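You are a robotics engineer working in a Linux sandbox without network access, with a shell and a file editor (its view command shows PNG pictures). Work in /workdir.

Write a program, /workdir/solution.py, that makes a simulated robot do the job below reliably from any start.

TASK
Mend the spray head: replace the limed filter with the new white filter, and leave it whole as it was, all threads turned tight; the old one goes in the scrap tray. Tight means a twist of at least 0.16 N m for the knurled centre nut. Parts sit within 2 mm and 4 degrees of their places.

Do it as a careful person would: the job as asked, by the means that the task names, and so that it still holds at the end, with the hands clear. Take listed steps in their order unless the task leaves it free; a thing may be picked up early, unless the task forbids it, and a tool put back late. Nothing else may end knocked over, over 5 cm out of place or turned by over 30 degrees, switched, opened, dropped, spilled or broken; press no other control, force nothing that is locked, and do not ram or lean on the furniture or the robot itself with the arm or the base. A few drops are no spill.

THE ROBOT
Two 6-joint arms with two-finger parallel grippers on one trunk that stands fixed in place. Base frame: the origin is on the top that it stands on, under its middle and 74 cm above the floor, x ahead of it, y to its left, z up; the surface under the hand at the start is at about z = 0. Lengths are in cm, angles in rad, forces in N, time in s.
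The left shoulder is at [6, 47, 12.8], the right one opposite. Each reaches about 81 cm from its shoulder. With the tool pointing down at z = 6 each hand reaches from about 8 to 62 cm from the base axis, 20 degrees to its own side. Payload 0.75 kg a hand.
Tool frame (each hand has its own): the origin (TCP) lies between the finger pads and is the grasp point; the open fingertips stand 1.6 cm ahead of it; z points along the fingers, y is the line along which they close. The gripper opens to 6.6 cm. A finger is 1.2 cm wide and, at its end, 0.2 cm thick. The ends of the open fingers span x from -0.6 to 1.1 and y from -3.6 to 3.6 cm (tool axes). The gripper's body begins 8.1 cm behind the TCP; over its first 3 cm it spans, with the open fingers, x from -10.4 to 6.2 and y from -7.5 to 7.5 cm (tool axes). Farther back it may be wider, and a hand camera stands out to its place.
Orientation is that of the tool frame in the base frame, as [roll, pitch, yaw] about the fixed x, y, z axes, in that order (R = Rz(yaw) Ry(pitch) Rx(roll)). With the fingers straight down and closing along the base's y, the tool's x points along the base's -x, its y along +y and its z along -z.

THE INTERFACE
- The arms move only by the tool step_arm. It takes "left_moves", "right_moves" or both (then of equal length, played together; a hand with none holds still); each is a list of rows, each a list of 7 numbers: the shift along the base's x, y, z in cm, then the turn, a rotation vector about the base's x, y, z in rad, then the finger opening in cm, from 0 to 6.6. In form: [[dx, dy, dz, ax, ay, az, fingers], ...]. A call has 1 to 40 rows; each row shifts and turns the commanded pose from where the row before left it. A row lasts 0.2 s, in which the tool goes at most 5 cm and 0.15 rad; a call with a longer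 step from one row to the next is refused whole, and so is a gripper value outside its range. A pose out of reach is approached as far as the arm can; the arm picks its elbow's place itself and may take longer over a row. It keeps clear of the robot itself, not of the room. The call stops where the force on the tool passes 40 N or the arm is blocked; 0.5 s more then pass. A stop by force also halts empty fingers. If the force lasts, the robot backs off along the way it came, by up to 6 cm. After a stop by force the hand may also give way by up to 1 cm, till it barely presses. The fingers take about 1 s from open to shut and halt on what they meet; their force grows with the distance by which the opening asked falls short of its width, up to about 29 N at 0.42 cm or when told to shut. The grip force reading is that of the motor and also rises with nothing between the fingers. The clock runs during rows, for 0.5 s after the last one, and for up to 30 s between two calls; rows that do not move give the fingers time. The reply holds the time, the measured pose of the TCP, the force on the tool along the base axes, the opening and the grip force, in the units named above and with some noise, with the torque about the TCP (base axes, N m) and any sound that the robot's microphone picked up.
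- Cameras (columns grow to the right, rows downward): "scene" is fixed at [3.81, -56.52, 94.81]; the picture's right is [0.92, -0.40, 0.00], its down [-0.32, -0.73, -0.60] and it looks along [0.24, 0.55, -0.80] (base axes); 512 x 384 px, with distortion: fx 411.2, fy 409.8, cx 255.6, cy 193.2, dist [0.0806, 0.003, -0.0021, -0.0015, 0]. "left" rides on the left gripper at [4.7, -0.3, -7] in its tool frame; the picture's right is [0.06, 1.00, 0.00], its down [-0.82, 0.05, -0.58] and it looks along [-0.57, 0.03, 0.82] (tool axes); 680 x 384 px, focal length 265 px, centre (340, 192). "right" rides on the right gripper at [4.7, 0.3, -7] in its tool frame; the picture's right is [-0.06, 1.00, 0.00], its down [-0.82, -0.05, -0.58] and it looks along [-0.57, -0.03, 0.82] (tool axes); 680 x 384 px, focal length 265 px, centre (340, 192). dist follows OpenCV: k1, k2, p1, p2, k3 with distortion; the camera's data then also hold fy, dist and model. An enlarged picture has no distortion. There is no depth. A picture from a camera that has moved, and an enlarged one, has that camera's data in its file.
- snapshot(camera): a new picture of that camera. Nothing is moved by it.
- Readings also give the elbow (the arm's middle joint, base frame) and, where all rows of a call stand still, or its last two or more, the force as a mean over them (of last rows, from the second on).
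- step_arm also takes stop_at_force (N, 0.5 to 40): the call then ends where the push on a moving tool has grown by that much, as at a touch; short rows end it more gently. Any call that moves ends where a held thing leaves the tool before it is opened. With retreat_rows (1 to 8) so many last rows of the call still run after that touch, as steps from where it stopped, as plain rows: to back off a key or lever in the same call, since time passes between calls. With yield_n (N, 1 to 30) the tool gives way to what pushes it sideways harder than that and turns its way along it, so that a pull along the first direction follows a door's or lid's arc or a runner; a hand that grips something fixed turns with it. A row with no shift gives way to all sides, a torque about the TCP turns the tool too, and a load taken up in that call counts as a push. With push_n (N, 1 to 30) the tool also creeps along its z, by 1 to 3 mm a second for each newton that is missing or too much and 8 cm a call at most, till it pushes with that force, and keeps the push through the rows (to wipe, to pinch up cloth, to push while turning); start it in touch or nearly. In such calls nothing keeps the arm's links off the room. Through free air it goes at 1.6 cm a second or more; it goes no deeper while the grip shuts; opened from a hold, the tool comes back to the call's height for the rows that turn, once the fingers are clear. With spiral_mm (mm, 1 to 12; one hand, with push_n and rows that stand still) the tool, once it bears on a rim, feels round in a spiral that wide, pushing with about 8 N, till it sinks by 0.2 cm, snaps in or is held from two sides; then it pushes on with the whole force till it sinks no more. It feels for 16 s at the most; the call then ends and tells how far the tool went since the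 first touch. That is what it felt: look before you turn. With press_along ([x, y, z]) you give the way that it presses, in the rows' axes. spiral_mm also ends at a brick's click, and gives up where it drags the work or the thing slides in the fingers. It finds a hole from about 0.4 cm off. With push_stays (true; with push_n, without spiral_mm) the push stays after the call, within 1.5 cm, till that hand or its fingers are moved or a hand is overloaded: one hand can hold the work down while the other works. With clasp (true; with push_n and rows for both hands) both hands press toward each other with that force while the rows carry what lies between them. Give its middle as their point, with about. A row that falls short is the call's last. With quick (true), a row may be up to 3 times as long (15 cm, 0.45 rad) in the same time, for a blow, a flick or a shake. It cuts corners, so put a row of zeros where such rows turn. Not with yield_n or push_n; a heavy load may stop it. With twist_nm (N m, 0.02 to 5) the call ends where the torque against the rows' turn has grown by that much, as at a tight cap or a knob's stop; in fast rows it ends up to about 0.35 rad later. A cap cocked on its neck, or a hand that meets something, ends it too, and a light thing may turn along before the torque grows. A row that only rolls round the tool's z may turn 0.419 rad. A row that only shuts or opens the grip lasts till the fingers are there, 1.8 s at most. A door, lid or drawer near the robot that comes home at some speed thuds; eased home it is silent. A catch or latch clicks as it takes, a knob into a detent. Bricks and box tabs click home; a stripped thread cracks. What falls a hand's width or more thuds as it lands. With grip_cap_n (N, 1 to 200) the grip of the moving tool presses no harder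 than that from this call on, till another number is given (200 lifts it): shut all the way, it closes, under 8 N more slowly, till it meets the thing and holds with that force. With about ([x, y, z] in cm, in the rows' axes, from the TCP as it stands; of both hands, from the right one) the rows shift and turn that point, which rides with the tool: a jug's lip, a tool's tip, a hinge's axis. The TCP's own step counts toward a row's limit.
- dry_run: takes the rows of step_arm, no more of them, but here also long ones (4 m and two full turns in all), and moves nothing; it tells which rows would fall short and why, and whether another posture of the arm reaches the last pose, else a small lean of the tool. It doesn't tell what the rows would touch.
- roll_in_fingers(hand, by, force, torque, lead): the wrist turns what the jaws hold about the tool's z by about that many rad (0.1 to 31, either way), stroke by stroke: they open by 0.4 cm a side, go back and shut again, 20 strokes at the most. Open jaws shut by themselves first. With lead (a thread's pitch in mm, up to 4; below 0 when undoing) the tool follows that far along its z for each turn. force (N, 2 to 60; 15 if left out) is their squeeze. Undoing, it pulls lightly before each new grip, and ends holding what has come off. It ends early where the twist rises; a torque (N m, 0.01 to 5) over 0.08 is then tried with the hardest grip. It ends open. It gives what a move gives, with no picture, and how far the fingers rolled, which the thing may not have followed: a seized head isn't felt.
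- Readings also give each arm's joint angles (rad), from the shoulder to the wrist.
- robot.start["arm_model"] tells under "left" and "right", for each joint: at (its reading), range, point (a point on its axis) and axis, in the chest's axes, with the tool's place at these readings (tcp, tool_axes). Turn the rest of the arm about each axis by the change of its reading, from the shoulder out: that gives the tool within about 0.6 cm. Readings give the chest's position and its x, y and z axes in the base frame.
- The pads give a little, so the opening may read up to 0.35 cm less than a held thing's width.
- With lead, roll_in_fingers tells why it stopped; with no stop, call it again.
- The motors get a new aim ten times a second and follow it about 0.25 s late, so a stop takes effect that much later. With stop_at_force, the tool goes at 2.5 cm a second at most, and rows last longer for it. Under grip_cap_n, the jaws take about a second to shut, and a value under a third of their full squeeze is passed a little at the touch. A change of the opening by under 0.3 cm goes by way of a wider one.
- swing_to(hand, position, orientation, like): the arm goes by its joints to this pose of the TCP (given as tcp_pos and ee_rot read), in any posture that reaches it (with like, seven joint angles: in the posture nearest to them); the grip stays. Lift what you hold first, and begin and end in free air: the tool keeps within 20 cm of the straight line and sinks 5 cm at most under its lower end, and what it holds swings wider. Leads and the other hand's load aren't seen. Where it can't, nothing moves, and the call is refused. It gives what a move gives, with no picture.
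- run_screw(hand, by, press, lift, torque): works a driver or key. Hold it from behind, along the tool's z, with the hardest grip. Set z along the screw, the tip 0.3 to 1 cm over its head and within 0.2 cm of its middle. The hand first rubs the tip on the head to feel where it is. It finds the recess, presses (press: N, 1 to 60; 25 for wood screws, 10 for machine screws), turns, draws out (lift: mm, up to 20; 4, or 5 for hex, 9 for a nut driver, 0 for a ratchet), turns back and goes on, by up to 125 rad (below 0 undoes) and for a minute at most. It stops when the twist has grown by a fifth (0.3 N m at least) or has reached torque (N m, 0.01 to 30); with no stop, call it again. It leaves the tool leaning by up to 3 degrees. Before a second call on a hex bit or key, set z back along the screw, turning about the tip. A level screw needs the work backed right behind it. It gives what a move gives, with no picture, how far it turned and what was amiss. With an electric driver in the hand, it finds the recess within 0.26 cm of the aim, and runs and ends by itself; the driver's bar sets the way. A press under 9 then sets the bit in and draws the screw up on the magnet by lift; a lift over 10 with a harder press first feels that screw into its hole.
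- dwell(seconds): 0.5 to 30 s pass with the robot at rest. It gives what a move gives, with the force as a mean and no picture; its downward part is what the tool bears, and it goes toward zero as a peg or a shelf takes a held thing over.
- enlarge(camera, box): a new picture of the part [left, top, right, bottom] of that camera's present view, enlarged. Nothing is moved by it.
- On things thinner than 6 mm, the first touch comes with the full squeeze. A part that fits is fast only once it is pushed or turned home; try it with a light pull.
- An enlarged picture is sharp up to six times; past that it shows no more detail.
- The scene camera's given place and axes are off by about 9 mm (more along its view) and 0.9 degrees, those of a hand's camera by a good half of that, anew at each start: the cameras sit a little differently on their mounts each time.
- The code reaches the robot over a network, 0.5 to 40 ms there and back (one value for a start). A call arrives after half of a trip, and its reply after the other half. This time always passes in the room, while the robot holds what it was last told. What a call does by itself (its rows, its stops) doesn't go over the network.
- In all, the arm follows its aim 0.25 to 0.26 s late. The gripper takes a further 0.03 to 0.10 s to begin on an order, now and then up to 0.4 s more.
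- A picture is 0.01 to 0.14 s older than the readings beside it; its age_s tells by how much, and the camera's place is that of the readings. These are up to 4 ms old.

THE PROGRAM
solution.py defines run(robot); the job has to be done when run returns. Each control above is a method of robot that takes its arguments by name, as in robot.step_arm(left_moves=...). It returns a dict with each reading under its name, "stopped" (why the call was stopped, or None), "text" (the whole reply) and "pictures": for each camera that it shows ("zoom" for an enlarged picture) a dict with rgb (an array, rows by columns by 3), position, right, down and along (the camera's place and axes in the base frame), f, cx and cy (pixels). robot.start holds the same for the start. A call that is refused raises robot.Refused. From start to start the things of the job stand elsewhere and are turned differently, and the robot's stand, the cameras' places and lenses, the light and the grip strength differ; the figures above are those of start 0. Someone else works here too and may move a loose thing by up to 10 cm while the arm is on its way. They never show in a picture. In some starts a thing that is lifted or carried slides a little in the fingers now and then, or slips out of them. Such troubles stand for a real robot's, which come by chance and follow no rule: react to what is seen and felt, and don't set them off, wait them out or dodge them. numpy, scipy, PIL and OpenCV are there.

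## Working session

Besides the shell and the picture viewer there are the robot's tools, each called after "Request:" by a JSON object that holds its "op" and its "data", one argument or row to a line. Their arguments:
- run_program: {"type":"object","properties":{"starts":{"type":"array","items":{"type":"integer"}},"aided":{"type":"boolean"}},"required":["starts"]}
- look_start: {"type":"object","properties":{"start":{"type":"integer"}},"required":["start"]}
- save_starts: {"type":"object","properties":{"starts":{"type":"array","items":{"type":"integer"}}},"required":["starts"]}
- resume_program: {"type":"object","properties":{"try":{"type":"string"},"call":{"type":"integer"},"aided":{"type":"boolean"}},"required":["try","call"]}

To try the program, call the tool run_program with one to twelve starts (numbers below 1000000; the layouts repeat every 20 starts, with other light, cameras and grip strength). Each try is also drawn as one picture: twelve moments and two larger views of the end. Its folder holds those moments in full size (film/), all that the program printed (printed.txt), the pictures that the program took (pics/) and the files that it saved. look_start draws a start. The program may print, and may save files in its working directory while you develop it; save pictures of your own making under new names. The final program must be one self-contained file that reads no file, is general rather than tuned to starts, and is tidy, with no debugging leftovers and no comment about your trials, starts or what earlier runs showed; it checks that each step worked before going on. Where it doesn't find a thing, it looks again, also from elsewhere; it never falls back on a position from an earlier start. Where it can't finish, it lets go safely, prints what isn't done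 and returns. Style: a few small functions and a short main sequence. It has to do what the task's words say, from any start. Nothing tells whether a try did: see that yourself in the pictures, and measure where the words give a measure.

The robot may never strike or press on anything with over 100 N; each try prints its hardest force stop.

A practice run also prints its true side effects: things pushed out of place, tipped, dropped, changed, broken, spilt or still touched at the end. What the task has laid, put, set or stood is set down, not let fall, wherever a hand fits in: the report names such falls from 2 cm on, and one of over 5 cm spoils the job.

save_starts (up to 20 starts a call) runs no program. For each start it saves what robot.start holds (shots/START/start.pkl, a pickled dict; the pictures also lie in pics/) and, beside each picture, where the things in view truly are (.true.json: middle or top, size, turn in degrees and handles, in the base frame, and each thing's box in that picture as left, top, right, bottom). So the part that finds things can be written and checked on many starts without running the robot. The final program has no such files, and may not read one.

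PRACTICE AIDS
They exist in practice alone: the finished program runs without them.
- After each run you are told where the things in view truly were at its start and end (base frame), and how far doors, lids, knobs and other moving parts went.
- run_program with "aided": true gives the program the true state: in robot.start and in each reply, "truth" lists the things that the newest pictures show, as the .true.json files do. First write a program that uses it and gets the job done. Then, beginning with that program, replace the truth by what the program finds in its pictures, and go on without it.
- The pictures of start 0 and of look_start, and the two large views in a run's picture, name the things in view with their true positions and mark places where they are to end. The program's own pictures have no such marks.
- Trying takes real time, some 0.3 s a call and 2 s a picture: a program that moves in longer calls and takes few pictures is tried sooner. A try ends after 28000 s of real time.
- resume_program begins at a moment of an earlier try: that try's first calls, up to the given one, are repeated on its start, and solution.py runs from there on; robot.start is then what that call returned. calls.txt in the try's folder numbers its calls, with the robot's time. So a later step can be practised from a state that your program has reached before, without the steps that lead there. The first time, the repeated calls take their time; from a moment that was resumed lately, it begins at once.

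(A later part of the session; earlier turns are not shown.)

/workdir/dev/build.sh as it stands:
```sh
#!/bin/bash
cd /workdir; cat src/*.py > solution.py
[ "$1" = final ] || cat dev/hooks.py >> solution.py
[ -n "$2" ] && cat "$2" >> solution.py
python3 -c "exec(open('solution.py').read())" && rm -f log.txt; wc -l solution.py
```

```bash
cd /workdir && cat src/e_job.py && cat dev/hooks.py
```

```text
# ---------------------------------------------------------------- finding things

def sight(arm, part, reach, depth=0.8, allowed=None):
    """Look at a part with the hand's camera and note where it is. Returns how far it leans."""
    view = arm.look(part.top, part.radius + reach + 0.6)
    found = find_near(view, part, part.top, (reach, reach, depth), 0.04, allowed)
    if found is None:
        raise Stuck(f'the {part.name} is not where it was')
    part.foot = found[0] - UP * part.height
    return np.hypot(*found[1][:2, 2])


def calibrate(bench, arm, part, z):
    """Look at a part, whose top is at height z, from several poses, and calibrate the arm by that."""
    screw = Part('screw', GREY, 0.48, 0, 0.8)
    marks = list(bench.SCREWS) * (part is bench.crown)
    yaw = 0 if marks else bench.plan_grip(arm, part)[0]
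    sightings = []
    for height, swing in ((24, 0), (20, 1.0), (20, -1.0), (17.5 if marks else 12, 0)):
        if swing and not (arm.turns_to(part.foot, yaw + swing) and bench.room(
                at(part.foot, height) + gripper_points(WIDE_OPEN) @ down(yaw + swing).T, part).min() > 1):
            swing = 0
        arm.move(at(part.foot, height), down(yaw + swing))
        view = arm.look(part.top, 4.5)
        found = find_near(view, part, part.top, (2, 2, 1.2), 0.06)
        if found is None:
            raise Stuck(f'the {part.name} is not where it was')
        part.foot = found[0] - UP * part.height
        sightings.append((arm.angles, (found[0] - arm.tcp) @ arm.axes, UP * z))
        for mark in marks * (not swing):
            found = find_face(view, screw, at(part.foot, 0) + mark, (2, 2, 0))
            if found is not None:
                sightings.append((arm.angles, (found[0] - arm.tcp) @ arm.axes, mark))
    part.foot = at(arm.calibrate(sightings), z - part.height)


def find_colour(bench, name, colour, z, area, around):
    for view in bench.views(around):
        for place in find_patches(view, colour, z, area):
            return place
    raise Stuck(f'the {name} is nowhere to be seen')


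def find_head(bench):
    """Find the spray head, and calibrate the nearer arm and the scene camera on it."""
    crown = bench.crown
    crown.foot = at(find_colour(bench, 'vice', BLUE, 2.5, (20, 250), np.array([24.0, 8, 0])), crown.seat)
    bench.clear_for(None)
    found = find_face(bench.look(crown.top, 11), crown, crown.top, (7, 7, 0))
    in_scene = crown.foot = at(found[0] if found else crown.foot, crown.seat)
    bench.arms.sort(key=lambda arm: apart(arm.shoulder, crown.foot) - 6 * (arm.hand == 'left'))
    bench.main.travel(at(crown.foot, SURVEY), 0)
    sight(bench.main, crown, 6.5, 1.2)
    bench.head = at(crown.foot, 0)
    calibrate(bench, bench.main, crown, crown.seat + crown.height)
    bench.head = at(crown.foot, 0)
    bench.scene.position += at(bench.head - in_scene, 0)
    for part in bench.parts[:4]:
        part.foot = at(bench.head, part.seat)


def examine(bench, arm, part, place, reach):
    """Look for a part near a place on the table, standing or lying. Returns whether it is there."""
    view = arm.look(place + UP, part.radius + reach + 1)
    found = find_near(view, part, at(place, part.height), (reach, reach, 0.8), 0.04, bench.unexplained)
    if found is not None:
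        part.foot, part.lying = found[0] - UP * part.height, False
    else:
        found = find_lying(view, part, at(place, part.radius), reach)
        if found is not None:
            part.foot, part.lying = at(found[0], 0), True
            part.yaw = found[1] + np.pi * round((part.yaw - found[1]) / np.pi)
    return found is not None


def find_standing(bench, view, part):
    """Where on the table a view shows the part standing, or None."""
    found = find_face(view, part, np.array([22, 0, part.height]), (28, 50, 0), allowed=bench.unexplained)
    return at(found[0], 0) if found is not None and bench.in_reach(found[0]) else None


def likely_places(bench, view, part):
    """Places on the table where a view shows what may be the part."""
    place = find_standing(bench, view, part)
    if place is not None:
        yield place
    z = 1.8 * part.radius
    for place in filter(bench.in_reach, find_patches(view, part.flank, z, (0.6, 3 * part.radius * part.height))):
        if bench.unexplained(view, part, place + UP * z) and bench.room(place + UP, part) > 0.5:
            yield place


def locate(bench, part):
    """Find a part anew: on the stud if it was last known near it, or else anywhere on the table."""
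    around = bench.head if part.foot is None else part.foot
    if apart(around, bench.head) < 6:
        top = at(bench.head, part.seat + part.height + 1.2)
        found = find_face(bench.hover(bench.head).look(top, 5), part, top, (0.9, 0.9, 1.7), lean=0.1)
        if found is not None and found[0][2] > top[2] - 1.7:
            part.foot, part.lying = found[0] - UP * part.height, False
            return
    tried = []
    for view in chain([bench.hover(around).look(at(around, 0), 100)], bench.views(around)):
        for place in likely_places(bench, view, part):
            if sum(apart(place, other) < 2 for other in tried) < 2:
                tried.append(place)
                if examine(bench, bench.hover(place), part, place, 4):
                    return
    raise Stuck(f'the {part.name} is nowhere to be seen')


def find_tray(bench):
    bench.tray = find_colour(bench, 'scrap tray', *TRAY, bench.head if bench.tray is None else bench.tray)


def survey(bench):
    for arm in bench.arms:
        arm.park()
        if not arm.find_lens():
            arm.move(arm.tcp - [5, 0, 0], down(0.5))
            if not arm.find_lens():
                raise Stuck(f'the {arm.hand} camera does not show its fingers')
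    bench.overview = bench.look(np.array([26.0, 6, 0]), 38)
    find_head(bench)
    bench.leaflet = find_leaflet(bench.overview)
    bench.tray = next(iter(find_patches(bench.overview, *TRAY)), None)
    if bench.tray is None:
        find_tray(bench)
    bench.new.foot = find_standing(bench, bench.overview, bench.new)
    if bench.new.foot is None:
        locate(bench, bench.new)


# ---------------------------------------------------------------- moving parts

def upright(arm, yaw):
    """Look at the held part. Returns tool axes that hold it upright and the TCP's place from its foot, or None."""
    part = arm.held
    guess = np.array([FINGER_X, 0, part.grip - part.height + 0.2])
    found = find_near(arm.look_in_hand(guess, part.radius + 1.3), part, guess, (0.9, 0.25, 1.2), 0.1)
    if found is None:
        return None
    lean = np.arcsin(found[1][0, 2])
    lean = np.clip(lean, -0.3, 0.3) * (abs(lean) > 0.055)
    axes = down(yaw, -lean)
    return axes, UP * part.height - axes @ found[0] + part.bias


def learn_bias(arm, foot):
    """A part's place is known when it is first held on the head: note how far off it is seen, for putting it back."""
    pose = not arm.held.bias.any() and upright(arm, yaw_of(arm.axes))
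    if pose:
        arm.held.bias[:] = np.clip(arm.tcp - pose[1] - foot, -0.4, 0.4)


def pick(bench, arm, part):
    """Take a part from the head or the table and lift it clear."""
    bench.clear_for(arm)
    arm.opening = WIDE_OPEN
    arm.travel(part.foot, bench.plan_grip(arm, part)[0])
    if not bench.on_head(part):
        sight(arm, part, 4, 0.4, bench.unexplained)
        if not arm.calibrated:
            calibrate(bench, arm, part, part.height)
    yaw, opening, grip = bench.plan_grip(arm, part)
    axes = down(yaw)
    if not bench.on_head(part):
        arm.travel(part.foot, yaw)
        arm.opening = opening
        arm.move(at(part.foot, 11) - FINGER_X * axes[:, 0], axes, 2.5)
        sight(arm, part, 1.5)
    arm.opening = opening
    inset = axes[:, 0] * (0.05 if part is bench.nut else FINGER_X)
    arm.settle(part.top + UP * 3 - inset, axes, 0.25)
    sight(arm, part, 1)
    if bench.on_head(part) and part.foot[2] < part.seat + 0.3:
        part.foot[2] = part.seat
    arm.settle(part.top + UP * 2 - inset, axes, 0.12)
    if not arm.lower(part.foot + UP * grip - inset, axes):
        arm.settle(part.foot + UP * grip - inset, axes, 0.09)
    elif arm.tcp[2] > part.foot[2] + grip + 0.4:
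        part.blocked_yaws.append(yaw)
        raise Stuck(f'the fingers met something on their way to the {part.name}')
    arm.grip(part)
    if bench.on_head(part):
        learn_bias(arm, at(bench.head, part.seat))
    shift = bench.way_out(part)
    if shift.any():
        arm.move(arm.tcp + shift + UP * 0.25, axes, 0.4)
    arm.rise_to(CARRY)


def set_down(bench, arm, place):
    """Stand the held part at a place and let go."""
    part = arm.held
    opening = part.opening(1)
    yaw = bench.best_yaw(arm, part, place + UP * part.grip, opening)[0]
    arm.travel(place, yaw)
    axes, offset = upright(arm, yaw) or (down(yaw), UP * (part.grip + 0.5))
    arm.move(place + offset + UP * 7, axes, 2.5)
    arm.settle(place + offset + UP * 1.6, axes, 0.4)
    arm.lower(place + offset - UP * 1.5, axes)
    if arm.tcp[2] > place[2] + offset[2] + 1.2:
        bench.blocked_spots.append(place)
        raise Stuck(f'something is in the way of the {part.name}')
    part.foot, part.yaw = at(arm.tcp - offset, place[2]), yaw
    arm.open(opening)
    arm.rise_to(CARRY)


def quarter_turn(bench, part):
    """Take a part from the table, tilt it so that the end which points along its yaw rises, and put it down again."""
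    def merit(pose):
        return min(bench.tilted_room(part, middle, *pose), 1) + 0.5 * pose[1] + 0.5 * (pose[0] == part.yaw)

    arm, middle = bench.hover(part.foot), at(part.foot, part.radius if part.lying else 0.95)
    yaws = [yaw for yaw in (part.yaw, part.yaw + np.pi) if arm.turns_to(middle, yaw)]
    part.yaw, tilt = max(((yaw, share * TILT_BACK) for yaw in yaws for share in (0, 0.5, 1)), key=merit)
    if bench.tilted_room(part, middle, part.yaw, tilt) < -0.5:
        raise Stuck(f'there is no room for the hand at the {part.name}')
    axes = down(part.yaw, tilt)
    arm.travel(middle, part.yaw)
    arm.opening = part.opening(1.4)
    arm.move(middle + UP * 10 - axes @ PINCH, axes)
    arm.settle(part.top + UP * 3.5 - axes @ PINCH, axes, 0.2)
    if examine(bench, arm, part, part.foot, 1.5) and abs(np.sin(part.yaw - yaw_of(axes))) > 0.2:
        raise Stuck(f'the {part.name} does not lie as it did')
    arm.settle(part.top + UP * 3 - axes @ PINCH, axes, 0.15)
    goal = at(part.foot, middle[2]) - axes @ PINCH
    if arm.lower(goal, axes) and arm.tcp[2] > goal[2] + 0.8:
        raise Stuck(f'the fingers met something on their way to the {part.name}')
    arm.grip(part)
    place, part.yaw = bench.turning_place(arm, part)
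    arm.rise_to(CARRY)
    arm.travel(place, part.yaw)
    axes = down(part.yaw, TILT_AHEAD)
    arm.move(place + UP * 10 - axes @ PINCH, axes)
    arm.settle(place + UP * (part.radius + 2) - axes @ PINCH, axes, 0.3)
    arm.lower(place - axes @ PINCH, axes)
    part.foot = place
    arm.open(part.opening(1))
    arm.rise_to(12)
    arm.move(at(place, CARRY), down(part.yaw))


def slide_on(bench, arm, depth):
    """Bring the held part down over the stud until its foot is at this height. Returns how much deeper it went."""
    yaw = yaw_of(arm.axes)
    for _ in range(3):
        pose = upright(arm, yaw)
        if pose is None:
            raise Stuck(f'the {arm.held.name} sits badly in the fingers')
        axes, offset = pose
        arm.settle(at(bench.head, STUD_TOP + 1.5) + offset, axes, 0.15)
        arm.settle(at(bench.head, STUD_TOP + 0.6) + offset, axes, 0.07)
        for way_in in (partial(arm.lower, at(bench.head, depth - 0.6) + offset, axes), arm.feel_in):
            way_in()
            foot = arm.tcp - (upright(arm, yaw) or pose)[1]
            if foot[2] < depth + 0.15 and apart(foot, bench.head) < 0.7:
                return depth - foot[2]
        arm.rise_to(CARRY)
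    raise Stuck(f'the {arm.held.name} does not go on')


def fetch(bench, part, goal):
    """Get a part into a hand that reaches the goal, by way of a place between the arms if need be. Returns that arm."""
    first, last = bench.arm_for(part.foot), bench.arm_for(goal)
    if first is not last and (bench.on_head(part) or apart(last.shoulder, part.foot) > 56):
        pick(bench, first, part)
        set_down(bench, first, bench.free_spot(part, bench.arms))
    pick(bench, last, part)
    return last


def set_aside(bench, part):
    if bench.on_head(part):
        pick(bench, bench.main, part)
        set_down(bench, bench.main, bench.free_spot(part, [bench.main]))


def sight_tray(bench, arm):
    found = find_patches(arm.look(bench.tray, 100), *PART_OF_TRAY)
    if not found:
        raise Stuck('the scrap tray is not where it was')
    bench.tray = found[0]


def scrap(bench, part):
    """Stand a part in the scrap tray unless it is there already, and see that it is."""
    if apart(part.foot, bench.tray) > 3:
        arm = fetch(bench, part, bench.tray)
        for _ in range(3):
            arm.travel(bench.tray, 0)
            sight_tray(bench, arm)
            if apart(arm.tcp, bench.tray) < 2:
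                break
        set_down(bench, arm, at(bench.tray, TRAY_FLOOR))
    arm = bench.hover(bench.tray)
    sight(arm, part, 3)
    sight_tray(bench, arm)
    if apart(part.foot, bench.tray) > 3:
        raise Stuck(f'the {part.name} is not in the scrap tray')


def fit(bench, part):
    arm = fetch(bench, part, bench.head)
    arm.travel(bench.head, 0)
    slide_on(bench, arm, part.seat)
    part.foot = at(bench.head, part.seat)
    arm.open(part.opening(1.2))
    arm.move(at(bench.head, STUD_TOP + 3), down(0), 1.5)
    lean = sight(arm, part, 0.6)
    if apart(part.foot, bench.head) > 0.3 or part.foot[2] > part.seat + 0.3 or lean > 0.06:
        raise Stuck(f'the {part.name} does not sit right')
    part.foot = at(bench.head, part.seat)


# ---------------------------------------------------------------- the nut

def approach_nut(bench):
    arm, nut = bench.hover(bench.head), bench.nut
    nut.foot = at(bench.head, np.clip(nut.foot[2], nut.seat, nut.seat + RISE_PER_RAD * THREAD))
    arm.opening = 4.2
    arm.settle(nut.top + UP * 2, down(0), 0.15)
    arm.lower(nut.foot + UP * (nut.grip + 0.15), down(0))
    return arm


def regrip(arm, nut, way):
    """Let go of the nut, wind the wrist back for a stroke this way, and grip again."""
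    if arm.held:
        arm.open(3.8)
    arm.spin(-way * 7)
    height = np.clip(nut.foot[2], nut.seat + 0.05, nut.seat + RISE_PER_RAD * THREAD)
    arm.settle(at(nut.foot, height + nut.grip), down(yaw_of(arm.axes)), 0.1)
    arm.grip(nut)


def stroke(arm, nut, angle, **options):
    """Turn the held nut and keep count of its height. Returns whether the twist stopped it."""
    turned, stopped = arm.spin(angle, **options)
    nut.foot[2] -= RISE_PER_RAD * turned
    return stopped


def undo(bench, nut):
    if not bench.on_head(nut):
        return
    arm = approach_nut(bench)
    for _ in range(12):
        regrip(arm, nut, -1)
        stroke(arm, nut, -7)
        learn_bias(arm, nut.foot)
        if nut.foot[2] > nut.seat + RISE_PER_RAD * (THREAD + 1) and arm.comes_off():
            arm.rise_to(CARRY)
            set_down(bench, arm, bench.free_spot(nut, [arm]))
            return
    raise Stuck('the nut does not come off')


def start_nut(bench, nut):
    """Set the nut on the stud and give it a first stroke."""
    arm = fetch(bench, nut, bench.head)
    arm.travel(bench.head, 0)
    arm.spin(-7)
    if slide_on(bench, arm, nut.seat + RISE_PER_RAD * THREAD) > 0.4:
        # Both faces of the nut look alike, but it only takes the thread one way up.
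        arm.rise_to(CARRY)
        place, yaw = bench.turning_place(arm, nut)
        set_down(bench, arm, place)
        nut.yaw = yaw
        quarter_turn(bench, nut)
        raise Stuck('the nut slid past the start of the thread, so it is being turned over')
    nut.foot = at(bench.head, nut.seat + RISE_PER_RAD * THREAD)
    stroke(arm, nut, 7, twist_nm=0.13)
    arm.open(4.2)
    arm.rise_to(CARRY)


def tighten(arm, nut):
    """Turn on in small steps. Returns whether the nut got tight; the twist's reading includes the wrist's friction."""
    twists = []
    while len(twists) < 16 and arm.angles[5] * arm.chain.roll_sense < arm.ROLL_LIMIT - 0.1:
        stroke(arm, nut, 0.12, rate=0.06)
        twists.append(arm.twist)
        if len(twists) > 1 and np.mean(twists[-2:]) > 0.31 or len(twists) > 7 and min(twists[-8:]) > 0.25:
            return True
    return False


def do_up(bench, nut):
    if not bench.on_head(nut):
        start_nut(bench, nut)
    arm = approach_nut(bench)
    for _ in range(11):
        regrip(arm, nut, 1)
        if stroke(arm, nut, 7, twist_nm=0.13) and tighten(arm, nut):
            break
    else:
        raise Stuck('the nut does not get tight')
    arm.open(4.2)
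    arm.rise_to(CARRY)
    if nut.foot[2] > nut.seat + 0.15:
        undo(bench, nut)
        raise Stuck('the nut binds too early')
    sight(arm, nut, 1)
    if nut.foot[2] > nut.seat + 0.5:
        raise Stuck('the nut is not home')


# ---------------------------------------------------------------- the job

def let_go(bench):
    """Leave both hands empty and raised."""
    for arm in bench.arms:
        if arm.held is bench.nut and apart(arm.tcp, bench.head) < 1 and not arm.comes_off():
            arm.open(4.2)
        elif not arm.held:
            arm.open(arm.opening + 0.5)
        arm.rise_to(CARRY)
        arm.reset_aim()
        if arm.held:
            set_down(bench, arm, bench.free_spot(arm.held, [arm]))


def recover(bench, part):
    """Find a part, and stand it up if it lies on its side."""
    for _ in range(3):
        locate(bench, part)
        if not part.lying:
            return
        quarter_turn(bench, part)
    raise Stuck(f'the {part.name} does not stay standing')


def withdraw(bench):
    let_go(bench)
    for arm in bench.arms:
        arm.park()


def persist(bench, step, *parts):
    """Do a step; after a mishap, look for its part and begin it again. Returns whether it got done."""
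    for attempt in range(8):
        try:
            if attempt:
                let_go(bench)
                for part in parts:
                    recover(bench, part)
                if step is scrap:
                    find_tray(bench)
            step(bench, *parts)
            return True
        except (Stuck, bench.robot.Refused) as trouble:
            print(f'Trouble: {trouble}.')
    return False


def run(robot):
    bench = Bench(robot)
    steps = [('find the things', survey),
             ('undo the nut', undo, bench.nut),
             ('take the rose off', set_aside, bench.rose),
             ('take the shell off', set_aside, bench.shell),
             ('put the limed filter in the scrap tray', scrap, bench.old),
             ('fit the new filter', fit, bench.new),
             ('fit the shell', fit, bench.shell),
             ('fit the rose', fit, bench.rose),
             ('do the nut up tight', do_up, bench.nut),
             ('see that the limed filter is still in the tray', scrap, bench.old)]
    while steps and persist(bench, *steps[0][1:]):
        del steps[0]
    left = [step[0] for step in steps] + ['take the hands away'] * (not persist(bench, withdraw))
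    print(f'Not done: {"; ".join(left)}.' if left else 'The spray head is mended.')


# ================= DEV HOOKS
import sys as _sys, time as _time, pickle as _pickle, functools as _ft, traceback as _tb
from PIL import Image as _Image
np.set_printoptions(precision=2, suppress=True, linewidth=200, legacy='1.25')
_S = dict(t=0.0, n=0, calls=0, truth={}, depth=0, view=None)
_LOG = open('log.txt', 'w', buffering=1)
def _log(*a, show=False):
    s = f"{_S['t']:6.1f} #{_S['calls']:<4d}" + '  ' * _S['depth'] + ' '.join(str(x) for x in a)
    _LOG.write(s + '\n')
    if show: _print(s)
_print = print
def print(*a): _log('PRINT', *a, show=True)
_NAMES = {'nut': 'knurled centre nut', 'spray head': 'knurled centre nut', 'rose': 'spray rose', 'shell': 'chrome shell', 'limed filter': 'limed filter', 'new filter': 'white filter'}
class _Robot:
    def __init__(s, r): s.r = r; s.start = r.start; s.Refused = r.Refused
    def __getattr__(s, name):
        def call(**kw):
            reply = getattr(s.r, name)(**kw); _S['calls'] += 1
            _S['t'] = reply.get('time_s', _S['t'])
            if reply.get('truth') and name in ('enlarge', 'snapshot'):
                _S['truth'] = {t['name']: t for t in reply['truth'] if 'centre' in t}
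                for k, t in _S['truth'].items():
                    o = _S.setdefault('seen', {}).get(k); _S['seen'][k] = t
                    if o and (np.linalg.norm(np.subtract(o['centre'], t['centre'])) > 0.5 or abs(o.get('tilt', 0) - t.get('tilt', 0)) > 3): _log('TRUTH', k, o['centre'], '->', t['centre'], 'tilt', t.get('tilt'), 'yaw', t.get('yaw'))
            if reply.get('stopped'): _log('STOPPED', reply['stopped'], show='torque grew' not in reply['stopped'] and 'it sank and' not in reply['stopped'])
            for l in str(reply.get('text', '')).splitlines():
                if 'sound' in l.lower() or 'heard' in l.lower(): _log('SOUND', l[:200], show=True)
            return reply
        return call
def _tr(part):
    t = _S['truth'].get(_NAMES.get(part.name))
    return t and (np.array(t['centre']) + UP * part.height / 2, t.get('tilt'), t.get('yaw'))
def _save(view, tag, outline=None):
    _S['n'] += 1; name = f"v{_S['n']:03d}_{tag.replace(' ', '_')}"
    im = view.rgb.copy()
    if outline is not None:
        for u, v in view.pixels(outline[:, :3]):
            if abs(u) < 5000 and abs(v) < 5000: cv2.circle(im, (int(u * 16), int(v * 16)), 18, (255, 0, 0), -1, cv2.LINE_AA, 4)
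    _Image.fromarray(im).save(name + '.jpg', quality=88)
    return name
_fit_outline = fit_outline
def fit_outline(*a, **k):
    r = _fit_outline(*a, **k)
    if not _S.get('share') or r[2] > _S['share']: _S['share'] = r[2]; _S['fit'] = r
    return r
_find_face = find_face
def find_face(view, part, guess, reach, lean=0.02, allowed=None, any_colour=False):
    _S['share'] = _S['fit'] = None; t = _time.process_time()
    r = _find_face(view, part, guess, reach, lean, allowed, any_colour); f = _S['fit']
    name = _save(view, part.name, f and placed(part.outline, f[0], f[1]))
    _pickle.dump(dict(rgb=cv2.imencode('.png', view.rgb)[1], position=view.position, axes=view.axes, f=view.f, middle=view.middle, part=part.name, guess=guess, reach=reach, lean=lean, found=r, truth=_S['truth']), open(name + '.pkl', 'wb'))
    tr = _tr(part)
    _log('face' + ' ANY' * any_colour, name, 'None' if r is None else r[0], 'share', _S['share'] and round(_S['share'], 2), 'lean', r and np.degrees(r[1][:2, 2]).round(1), 'off guess', r and r[0] - guess, 'err', tr and r and r[0] - tr[0], 'tilt', tr and tr[1], 'cpu', round(_time.process_time() - t, 1))
    return r
_find_lying = find_lying
def find_lying(view, part, guess, reach):
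    _S['share'] = _S['fit'] = None; r = _find_lying(view, part, guess, reach); tr = _S['truth'].get(_NAMES.get(part.name))
    _log('lying', _save(view, 'lying'), r, 'share', _S['share'], tr and (tr['centre'], tr['tilt'], tr['yaw'])); return r
_find_patch = find_patches
def find_patches(view, colour, z, area):
    r = _find_patch(view, colour, z, area); t = _S['truth'].get('scrap tray')
    _log('patch', _save(view, 'patch'), r, t and colour is RED and t['centre']); return r
def _wrap(owner, name, show=False, after=None):
    f = getattr(owner, name) if owner else globals()[name]
    @_ft.wraps(f)
    def g(*a, **k):
        args = [getattr(x, 'name', getattr(x, 'hand', x)) for x in a if not isinstance(x, Bench) and not callable(x) and not (isinstance(x, np.ndarray) and x.ndim > 1) and not isinstance(x, (list, View))]
        if not after: _log('>', name, *args, show=show)
        _S['depth'] += 1
        try: r = f(*a, **k)
        except Stuck as e: _log('!', name, e); raise
        finally: _S['depth'] -= 1
        if after: _log(name, *args, after(r, *a, **k), show=show)
        return r
    setattr(owner, name, g) if owner else globals().__setitem__(name, g)
def _state(r, s, *a, **k): return f'-> {r} tcp {s.tcp} tilt {np.degrees(s.axes[:2, 2]).round(1)} Fz {s.lift} Tz {s.twist} gap {s.gap} q6 {s.angles[5]:.2f}'
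_wrap(Arm, 'move', after=lambda r, s, place, axes, *a, **k: f'{"creep" if k.get("creep") else ""} err {s.tcp - s.nearest(place)} rot {np.degrees(turn_between(axes, s.axes)).round(1)} Fz {s.lift} gap {s.gap}')
for _n in ('spin', 'grip', 'open', 'lower', 'feel_in', 'comes_off'): _wrap(Arm, _n, after=_state)
_wrap(Arm, 'calibrate', False, lambda r, s, S: f'{r} n {len(S)} offsets {np.degrees(s.offsets)} rise {s.rise:.2f} lens {s.lens}')
_wrap(Arm, 'find_lens', after=lambda r, s: f'{r} {s.lens} share {_S["share"]:.2f}')
for _n in ('plan_grip', 'best_yaw', 'free_spot', 'way_out', 'turning_place'): _wrap(Bench, _n, after=lambda r, *a: r)
_wrap(None, 'find_leaflet', after=lambda r, *a: r and (r[0], r[1][:, 0]))
_wrap(None, 'upright', after=lambda r, *a: r and f'{a[0].held.name} tilt {np.degrees(r[0][:2, 2]).round(1)} foot in tool {-r[1] @ r[0]} bias {a[0].held.bias} foot {a[0].tcp - r[1]} Fz {a[0].lift}')
for _n in ('pick', 'set_down', 'slide_on', 'calibrate', 'tighten', 'quarter_turn'): _wrap(None, _n)
for _n in ('survey', 'undo', 'set_aside', 'scrap', 'fit', 'do_up', 'locate', 'find_tray', 'let_go'): _wrap(None, _n)
_send = Arm.send; _J = []
def _send2(s, rows, **k):
    before = s.angles
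    try: return _send(s, rows, **k)
    finally: _J.append((s.hand, before, s.chain.solve(*s.aim, s.angles), s.angles, s.lift, s.held and s.held.name, len(rows), s.tcp, s.sag.copy()))
Arm.send = _send2
_run = run
def run(robot):
    try: _run(_Robot(robot))
    except Exception: _log(_tb.format_exc()[-300:] if not isinstance(_sys.exc_info()[1], Stuck) else 'FAILED ' + str(_sys.exc_info()[1]), show=True)
    _pickle.dump(_J, open('J.pk', 'wb'))
    _log('END cpu', round(_time.process_time()), show=True)
```

```bash
cd /workdir && cp -r src src_bak_033 && dev/build.sh dev && cat src/*.py | awk 'length>120'; ls runs | tail -5; cat dev/t_nut.py
```

```text
1334 solution.py
032_start206
032_start207
032_start208
032_start209
033_start7
import re,glob,sys,numpy as np
for f in sorted(glob.glob(sys.argv[1]+'/log.txt')):
    t=open(f).read()
    if '> do_up' not in t: continue
    t=t[t.index('> do_up'):]
    if 'slide_on' not in t: continue
    t=t[t.index('slide_on'):]
    v=lambda s:np.array(s.split(),float)
    m=re.search(r'foot in tool \[(.*?)\]|in_hand \w+ \(array\(\[(.*?)\]',t); foot=v((m[1] or m[2]).replace(',',' '))
    i=re.search(r'spin \w+ 7',t).start(); lows=re.findall(r'lower .*tcp \[(.*?)\].*Fz (\S+)',t[:i])
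    S=re.findall(r'spin \w+ (7|0.12)[ .0-9]* -> \((?:np.float64\()?([-.\de]+).*tcp \[(.*?)\].*Fz (\S+) Tz (\S+)',t)
    print(f[5:-8].ljust(12),'foot',foot,'lows',len(lows),'z %.2f'%(v(lows[-1][0])[2]-foot[2]),'Fz',lows[-1][1],'drift',(v(S[0][2])-v(lows[-1][0])).round(2),'Fz',S[0][3],'turned %.1f'%sum(float(s[1]) for s in S),'Tz',S[-1][4])
```

Request:
{"op": "run_program", "data": {
  "starts": [201,206,207,203]
}}

```text
start 201: the program ran to its end; ended at 526 s after 423 calls; force stops 8, the hardest at 44 N; side effects: none; picture: runs/034_start201/film.png
truly, at the start (base frame, cm): white filter middle [26.0, 3.1, 1.3], turned -175.0 degrees; chrome shell middle [20.8, -1.0, 9.3], turned -90.0 degrees; spray rose middle [20.8, -1.0, 11.1], turned -90.0 degrees; knurled centre nut middle [20.8, -1.0, 12.5], turned -90.0 degrees; scrap tray top [15.4, -26.9, 0.4], turned -101.0 degrees; leaflet middle [39.3, 8.7, 13.3], turned -91.0 degrees; scrap tray middle [15.4, -26.9, 1.5], turned -101.0 degrees
truly, at the end (base frame, cm): white filter middle [26.0, 3.1, 1.3], turned -175.0 degrees; chrome shell middle [17.6, 21.5, 1.5], turned -89.0 degrees; spray rose middle [8.6, 12.3, 0.7], turned -90.0 degrees; knurled centre nut middle [17.6, 12.5, 0.7], turned -59.0 degrees; limed filter middle [13.7, -26.5, 1.7], turned -101.0 degrees; scrap tray top [15.4, -26.8, 0.4], turned -101.0 degrees; scrap tray middle [15.4, -26.8, 1.5], turned -101.0 degrees; leaflet middle [39.3, 8.7, 13.3], turned -91.0 degrees
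 300.0 #245         STOPPED stopped in row 3 (left hand): the force on the tool passed its limit at 40 N (the readings are from after the stop); the commanded pose is now the measured one
 300.0 #245 PRINT Trouble: the left arm was stopped on its way.
 331.2 #270         STOPPED stopped in row 3 (left hand): the force on the tool passed its limit at 41 N (the readings are from after the stop); the commanded pose is now the measured one
 331.2 #270 PRINT Trouble: the left arm was stopped on its way.
 359.4 #291       STOPPED stopped in row 1 (left hand): the force on the tool passed its limit at 40 N (the readings are from after the stop); the commanded pose is now the measured one
 359.4 #291 PRINT Trouble: the left arm was stopped on its way.
 390.1 #316         STOPPED stopped in row 2 (left hand): the force on the tool passed its limit at 41 N (the readings are from after the stop); the commanded pose is now the measured one
 390.1 #316 PRINT Trouble: the left arm was stopped on its way.
 421.3 #341         STOPPED stopped in row 2 (left hand): the force on the tool passed its limit at 44 N (the readings are from after the stop); the commanded pose is now the measured one
 421.3 #341 PRINT Trouble: the left arm was stopped on its way.
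 451.6 #365       STOPPED stopped in row 1 (left hand): the force on the tool passed its limit at 42 N (the readings are from after the stop); the commanded pose is now the measured one
 451.6 #365 PRINT Trouble: the left arm was stopped on its way.
 482.4 #390         STOPPED stopped in row 1 (left hand): the force on the tool passed its limit at 40 N (the readings are from after the stop); the commanded pose is now the measured one
 482.4 #390 PRINT Trouble: the left arm was stopped on its way.
 512.4 #414       STOPPED stopped in row 1 (left hand): the force on the tool passed its limit at 43 N (the readings are from after the stop); the commanded pose is now the measured one
 512.4 #414 PRINT Trouble: the left arm was stopped on its way.
 526.4 #423 PRINT Not done: fit the new filter; fit the shell; fit the rose; do the nut up tight; see that the limed filter is still in the tray.
 526.4 #423 END cpu 43

start 206: the program ran to its end; ended at 520 s after 436 calls; force stops 0; side effects: none; picture: runs/034_start206/film.png
truly, at the start (base frame, cm): white filter middle [16.3, 8.1, 1.3], turned 126.0 degrees; chrome shell middle [25.8, 19.0, 9.3], turned -90.0 degrees; spray rose middle [25.8, 19.0, 11.1], turned -90.0 degrees; knurled centre nut middle [25.8, 19.0, 12.5], turned -90.0 degrees; scrap tray top [18.4, -8.0, 0.4], turned -75.0 degrees; leaflet middle [51.3, 27.7, 13.3], turned -84.0 degrees
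truly, at the end (base frame, cm): chrome shell middle [25.8, 18.9, 9.3], turned -91.0 degrees; spray rose middle [25.9, 19.0, 11.1], turned -93.0 degrees; knurled centre nut middle [25.8, 19.0, 12.5], turned -10.0 degrees; limed filter middle [19.3, -7.9, 1.7], turned -90.0 degrees; scrap tray top [18.4, -8.0, 0.4], turned -75.0 degrees; leaflet middle [51.3, 27.7, 13.3], turned -84.0 degrees
   8.2 #11  PRINT Trouble: the spray head is not where it was.
 519.6 #436 PRINT The spray head is mended.
 519.6 #436 END cpu 36

start 207: the program ran to its end; ended at 612 s after 494 calls; force stops 0; side effects: none; picture: runs/034_start207/film.png
truly, at the start (base frame, cm): white filter middle [3.3, -12.5, 1.3], turned -73.0 degrees; chrome shell middle [15.8, 14.0, 9.3], turned -90.0 degrees; spray rose middle [15.8, 14.0, 11.1], turned -90.0 degrees; knurled centre nut middle [15.8, 14.0, 12.5], turned -90.0 degrees; scrap tray top [19.4, -17.0, 0.4], turned -86.0 degrees; leaflet middle [38.7, 15.3, 13.3], turned -107.0 degrees; scrap tray middle [19.4, -17.0, 1.5], turned -86.0 degrees
truly, at the end (base frame, cm): chrome shell middle [15.8, 13.9, 9.3], turned -90.0 degrees; spray rose middle [15.8, 14.0, 11.1], turned -92.0 degrees; knurled centre nut middle [15.8, 14.0, 12.5], turned -22.0 degrees; limed filter middle [19.1, -17.2, 1.7], turned 9.0 degrees; scrap tray top [19.5, -16.9, 0.4], turned -86.0 degrees; leaflet middle [38.7, 15.3, 13.3], turned -107.0 degrees; descaler carton middle [46.8, 71.0, 3.0], turned -85.0 degrees; scrap tray middle [19.5, -16.9, 1.5], turned -86.0 degrees
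 227.2 #177 PRINT Trouble: the limed filter is not where it was.
 612.0 #494 PRINT The spray head is mended.
 612.0 #494 END cpu 45

start 203: the program ran to its end; ended at 548 s after 448 calls; force stops 0; side effects: none; picture: runs/034_start203/film.png
truly, at the start (base frame, cm): white filter middle [11.1, 3.9, 1.3], turned -155.0 degrees; chrome shell middle [20.8, 4.0, 9.3], turned -90.0 degrees; spray rose middle [20.8, 4.0, 11.1], turned -90.0 degrees; knurled centre nut middle [20.8, 4.0, 12.5], turned -90.0 degrees; scrap tray top [21.1, -19.4, 0.4], turned 19.0 degrees; leaflet middle [41.6, 3.9, 13.3], turned -90.0 degrees; scrap tray middle [21.1, -19.4, 1.5], turned 19.0 degrees
truly, at the end (base frame, cm): chrome shell middle [20.9, 3.9, 9.3], turned -91.0 degrees; spray rose middle [20.8, 3.9, 11.1], turned -92.0 degrees; knurled centre nut middle [20.8, 4.0, 12.5], turned -19.0 degrees; limed filter middle [20.7, -19.3, 1.7], turned -89.0 degrees; scrap tray top [21.1, -19.4, 0.4], turned 19.0 degrees; descaler carton middle [51.8, 61.0, 3.0], turned -85.0 degrees; scrap tray middle [21.1, -19.4, 1.5], turned 19.0 degrees
 548.1 #448 PRINT The spray head is mended.
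 548.1 #448 END cpu 33
```

```bash
cd /workdir && grep -n "" runs/034_start201/log.txt | awk '$2>=262 && $2<=335 || $1 ~ /:2[6-9][0-9]\./' | cut -c1-230 | head -70; grep -n "leaflet" runs/034_start201/log.txt | head
```

```text
257: 263.1 #211   move right [15.87  6.1  19.35]  err [ 0.   -0.03 -0.59] rot [-0.5 -0.1  0. ] Fz -3.4 gap 3.14
258: 265.9 #212   move right [ 11.89 -26.32  18.5 ]  err [0.22 0.37 0.07] rot [ 0.3  0.2 -0. ] Fz 1.2 gap 3.14
259: 265.9 #213   patch v037_patch [array([ 13.45, -26.29,   0.  ])] None
260: 265.9 #213   > set_down right [ 13.45 -26.29   0.4 ]
261: 265.9 #213     best_yaw right limed filter [ 13.45 -26.29   3.15] 4.26 (0.0, 1.25)
262: 266.6 #214     move right [ 13.45 -26.29  18.5 ]  err [-0.02 -0.07  0.04] rot [0.1 0.1 0. ] Fz -3.7 gap 3.14
263: 266.6 #215       face v038_limed_filter [ 0.36 -0.03  0.26] share 0.94 lean [0.5 0.4] off guess [ 0.09 -0.03 -0.19] err None tilt None cpu 0.2
264: 266.6 #215     upright right 0.0 limed filter tilt [0. 0.] foot in tool [ 0.32 -0.06  2.64] bias [-0.04  0.03 -0.11] foot [ 13.12 -26.42  15.89] Fz -3.7
265: 268.2 #216     move right [ 13.77 -26.23  10.04] 2.5  err [ 0.03 -0.1   0.22] rot [ 0.1 -0.3  0.1] Fz 2.7 gap 3.14
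266: 269.3 #217     move right [ 13.77 -26.23   4.64] 2.5  err [0.06 0.02 0.21] rot [-0.2 -0.   0.1] Fz 2.5 gap 3.14
267: 270.3 #218       move right [ 13.77 -26.23   4.31] 0.4  err [ 0.    0.04 -0.09] rot [ 0.2  0.  -0.1] Fz 2.7 gap 3.14
268: 271.2 #219       move right [ 13.77 -26.23   3.67] 0.4  err [-0.03 -0.03  0.01] rot [ 0.2  0.  -0.1] Fz 3.2 gap 3.14
269: 272.1 #220       move right [ 13.77 -26.23   3.14] 0.4  err [-0.    0.05  0.02] rot [ 0.3  0.  -0.1] Fz 6.2 gap 3.14
270: 273.0 #221       move right [ 13.77 -26.23   2.61] 0.4  err [0.08 0.21 0.52] rot [ 0.7 -0.4 -0.2] Fz 26.6 gap 3.14
271: 273.0 #221     lower right [ 13.77 -26.23   1.54] -> True tcp [ 13.86 -26.01   3.13] tilt [0.4 0.7] Fz 26.6 Tz 0.03 gap 3.14 q6 1.23
272: 274.9 #223     open right 4.26 -> None tcp [ 13.88 -25.98   3.15] tilt [0.4 0.7] Fz -0.3 Tz 0.0 gap 4.25 q6 1.24
273: 276.2 #224     move right [ 13.88 -25.98   5.15] 0.7  err [-0.01  0.03 -0.23] rot [-0.3  0.1  0. ] Fz -4.5 gap 4.25
274: 277.9 #225     move right [ 13.88 -25.98  18.5 ] 2.5  err [-0.01 -0.03 -0.24] rot [-0.1  0.4  0. ] Fz -3.6 gap 4.25
275: 279.9 #227   move right [ 13.45 -26.29  18.5 ]  err [-0.07 -0.05 -0.1 ] rot [-0.3  0.2 -0.1] Fz 1.3 gap 6.59
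276: 279.9 #228   face v039_limed_filter [ 13.65 -26.06   3.32] share 1.0 lean [0.6 0.1] off guess [0.11 0.01 0.42] err None tilt None cpu 0.2
277: 279.9 #229   patch v040_patch [array([ 16.05, -26.46,   0.  ])] None
278: 279.9 #229 > fit new filter
279: 279.9 #229   > pick left new filter
280: 282.5 #230     move right [ 27.99 -46.99  27.  ]  err [-0.14  0.18 -0.09] rot [-0.1 -0.2 -0.1] Fz -3.0 gap 6.59
281: 282.5 #230       best_yaw left new filter [25.8   3.65  2.8 ] 4.859999999999999 (2.7, -2.397425665222684)
282: 282.5 #230       best_yaw left new filter [25.8   3.65  2.8 ] 4.06 (2.6, -2.313506909618405)
283: 282.5 #230       best_yaw left new filter [25.8   3.65  3.45] 4.06 (2.6, -1.9818742565571807)
284: 282.5 #230     plan_grip left new filter (2.6, 4.06, 3.4)
285: 288.8 #231     move left [25.8   3.65 18.5 ]  err [-0.01 -0.08 -0.26] rot [-0.3  0.1  0.1] Fz -2.9 gap 6.6
286: 288.8 #232     face v041_new_filter None share None lean None off guess None err None tilt None cpu 0.0
287: 288.8 #232     face ANY v042_new_filter [25.81  3.65  2.47] share 0.93 lean [0.2 0.5] off guess [ 0.   -0.   -0.08] err None tilt None cpu 0.5
288: 288.8 #232       best_yaw left new filter [25.81  3.65  2.72] 4.859999999999999 (2.7, -2.4435281593204774)
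289: 288.8 #232       best_yaw left new filter [25.81  3.65  2.72] 4.06 (2.6, -2.359609403716198)
290: 288.8 #232       best_yaw left new filter [25.81  3.65  3.37] 4.06 (2.6, -2.0279767506549735)
291: 288.8 #232     plan_grip left new filter (2.6, 4.06, 3.4)
292: 290.1 #233     move left [25.81  3.65 18.5 ]  err [-0.06 -0.07 -0.11] rot [-0.1  0.1 -0.3] Fz -3.3 gap 6.6
293: 291.4 #234     move left [25.58  3.78 11.  ] 2.5  err [-0.   -0.02  0.17] rot [ 0.2 -0.   0.2] Fz 2.2 gap 4.08
294: 291.4 #235     face v043_new_filter [25.73  3.61  2.39] share 0.93 lean [1.  1.7] off guess [-0.08 -0.03 -0.08] err None tilt None cpu 0.3
295: 292.8 #236     move left [25.5   3.75  5.39] 2.5  err [ 0.11 -0.04  0.36] rot [-0.1 -0.2 -0. ] Fz 6.9 gap 4.07
296: 292.8 #237     face v044_new_filter None share None lean None off guess None err None tilt None cpu 0.0
297: 292.8 #237     face ANY v045_new_filter [25.71  3.56  2.34] share 0.96 lean [0.  0.1] off guess [-0.01 -0.05 -0.05] err None tilt None cpu 0.3
298: 294.0 #238     move left [25.48  3.7   4.34] 2.5  err [0.59 0.08 0.6 ] rot [-0.7 -0.6  0.1] Fz 11.1 gap 4.02
299: 294.7 #239     move left [25.48  3.7   4.34] 2.5  err [0.58 0.28 0.33] rot [-0.1 -0.2  0.5] Fz 14.4 gap 3.98
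300: 295.4 #240     move left [25.48  3.7   4.34] 2.5  err [0.56 0.28 0.33] rot [-0.2 -0.3  0.7] Fz 16.8 gap 3.94
301: 296.3 #241     move left [25.48  3.7   4.34] 2.5  err [0.58 0.16 0.32] rot [ 0.3 -0.2 -0.6] Fz 19.6 gap 3.8
302: 297.1 #242     move left [25.48  3.7   4.34] 2.5  err [0.57 0.1  0.32] rot [ 0.3 -0.4 -0.6] Fz 25.0 gap 3.71
303: 297.8 #243     move left [25.48  3.7   4.34] 2.5  err [0.54 0.11 0.3 ] rot [-0.7 -0.7  0.2] Fz 30.2 gap 3.68
304: 298.7 #244       move left [25.48  3.7   4.09] 0.4  err [0.53 0.17 0.6 ] rot [-0.1 -0.4  0.9] Fz 22.0 gap 3.71
305: 300.0 #245         STOPPED stopped in row 3 (left hand): the force on the tool passed its limit at 40 N (the readings are from after the stop); the commanded pose is now the measured one
306: 300.0 #245         ! move the left arm was stopped on its way
307: 300.0 #245       ! lower the left arm was stopped on its way
308: 300.0 #245     ! pick the left arm was stopped on its way
309: 300.0 #245   ! fit the left arm was stopped on its way
310: 300.0 #245 PRINT Trouble: the left arm was stopped on its way.
311: 300.0 #245 > let_go
312: 300.9 #246   open left 4.56 -> None tcp [26.43  4.04  4.69] tilt [0.6 0.1] Fz 4.0 Tz -0.18 gap 4.44 q6 -2.55
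313: 302.9 #247   move left [26.43  4.04  6.69] 0.7  err [-0.17 -0.6   0.8 ] rot [-0.9 -0.3  0.7] Fz -2.7 gap 4.49
314: 304.4 #248   move left [26.43  4.04 18.5 ] 2.5  err [ 0.05 -0.36  0.37] rot [-0.8 -0.3 -0.1] Fz -2.4 gap 4.49
315: 306.6 #251   open right 7.1 -> None tcp [ 28.02 -46.97  27.19] tilt [ 0.3 -0.1] Fz -0.8 Tz 0.01 gap 6.59 q6 0.02
316: 307.3 #252 > locate new filter
317: 313.4 #253   move left [25.71  3.56 18.5 ]  err [-0.03  0.03 -0.28] rot [ 0.3  0.4 -0.8] Fz -0.2 gap 6.63
318: 313.4 #254   face v046_new_filter [25.75  3.59  2.5 ] share 0.71 lean [-0.6  0.2] off guess [3.75 3.59 0.  ] err None tilt None cpu 0.7
319: 314.9 #255   move left [25.75  3.59 18.5 ]  err [-0.04  0.03 -0.24] rot [0.4 0.1 0.1] Fz -0.9 gap 6.63
320: 314.9 #256   face v047_new_filter [25.77  3.61  2.54] share 0.97 lean [0.6 1.2] off guess [0.02 0.01 0.04] err None tilt None cpu 0.4
321: 314.9 #256 > fit new filter
322: 314.9 #256   > pick left new filter
323: 314.9 #256       best_yaw left new filter [25.77  3.61  2.79] 4.859999999999999 (2.7, -2.3737185887198695)
324: 314.9 #256       best_yaw left new filter [25.77  3.61  2.79] 4.06 (2.6, -2.289799833115591)
325: 314.9 #256       best_yaw left new filter [25.77  3.61  3.44] 4.06 (2.6, -1.9581671800543663)
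326: 314.9 #256     plan_grip left new filter (2.6, 4.06, 3.4)
28:  33.8 #23    find_leaflet (array([25.5,  8.5,  0. ]), array([ 1.  , -0.08,  0.  ]))
```

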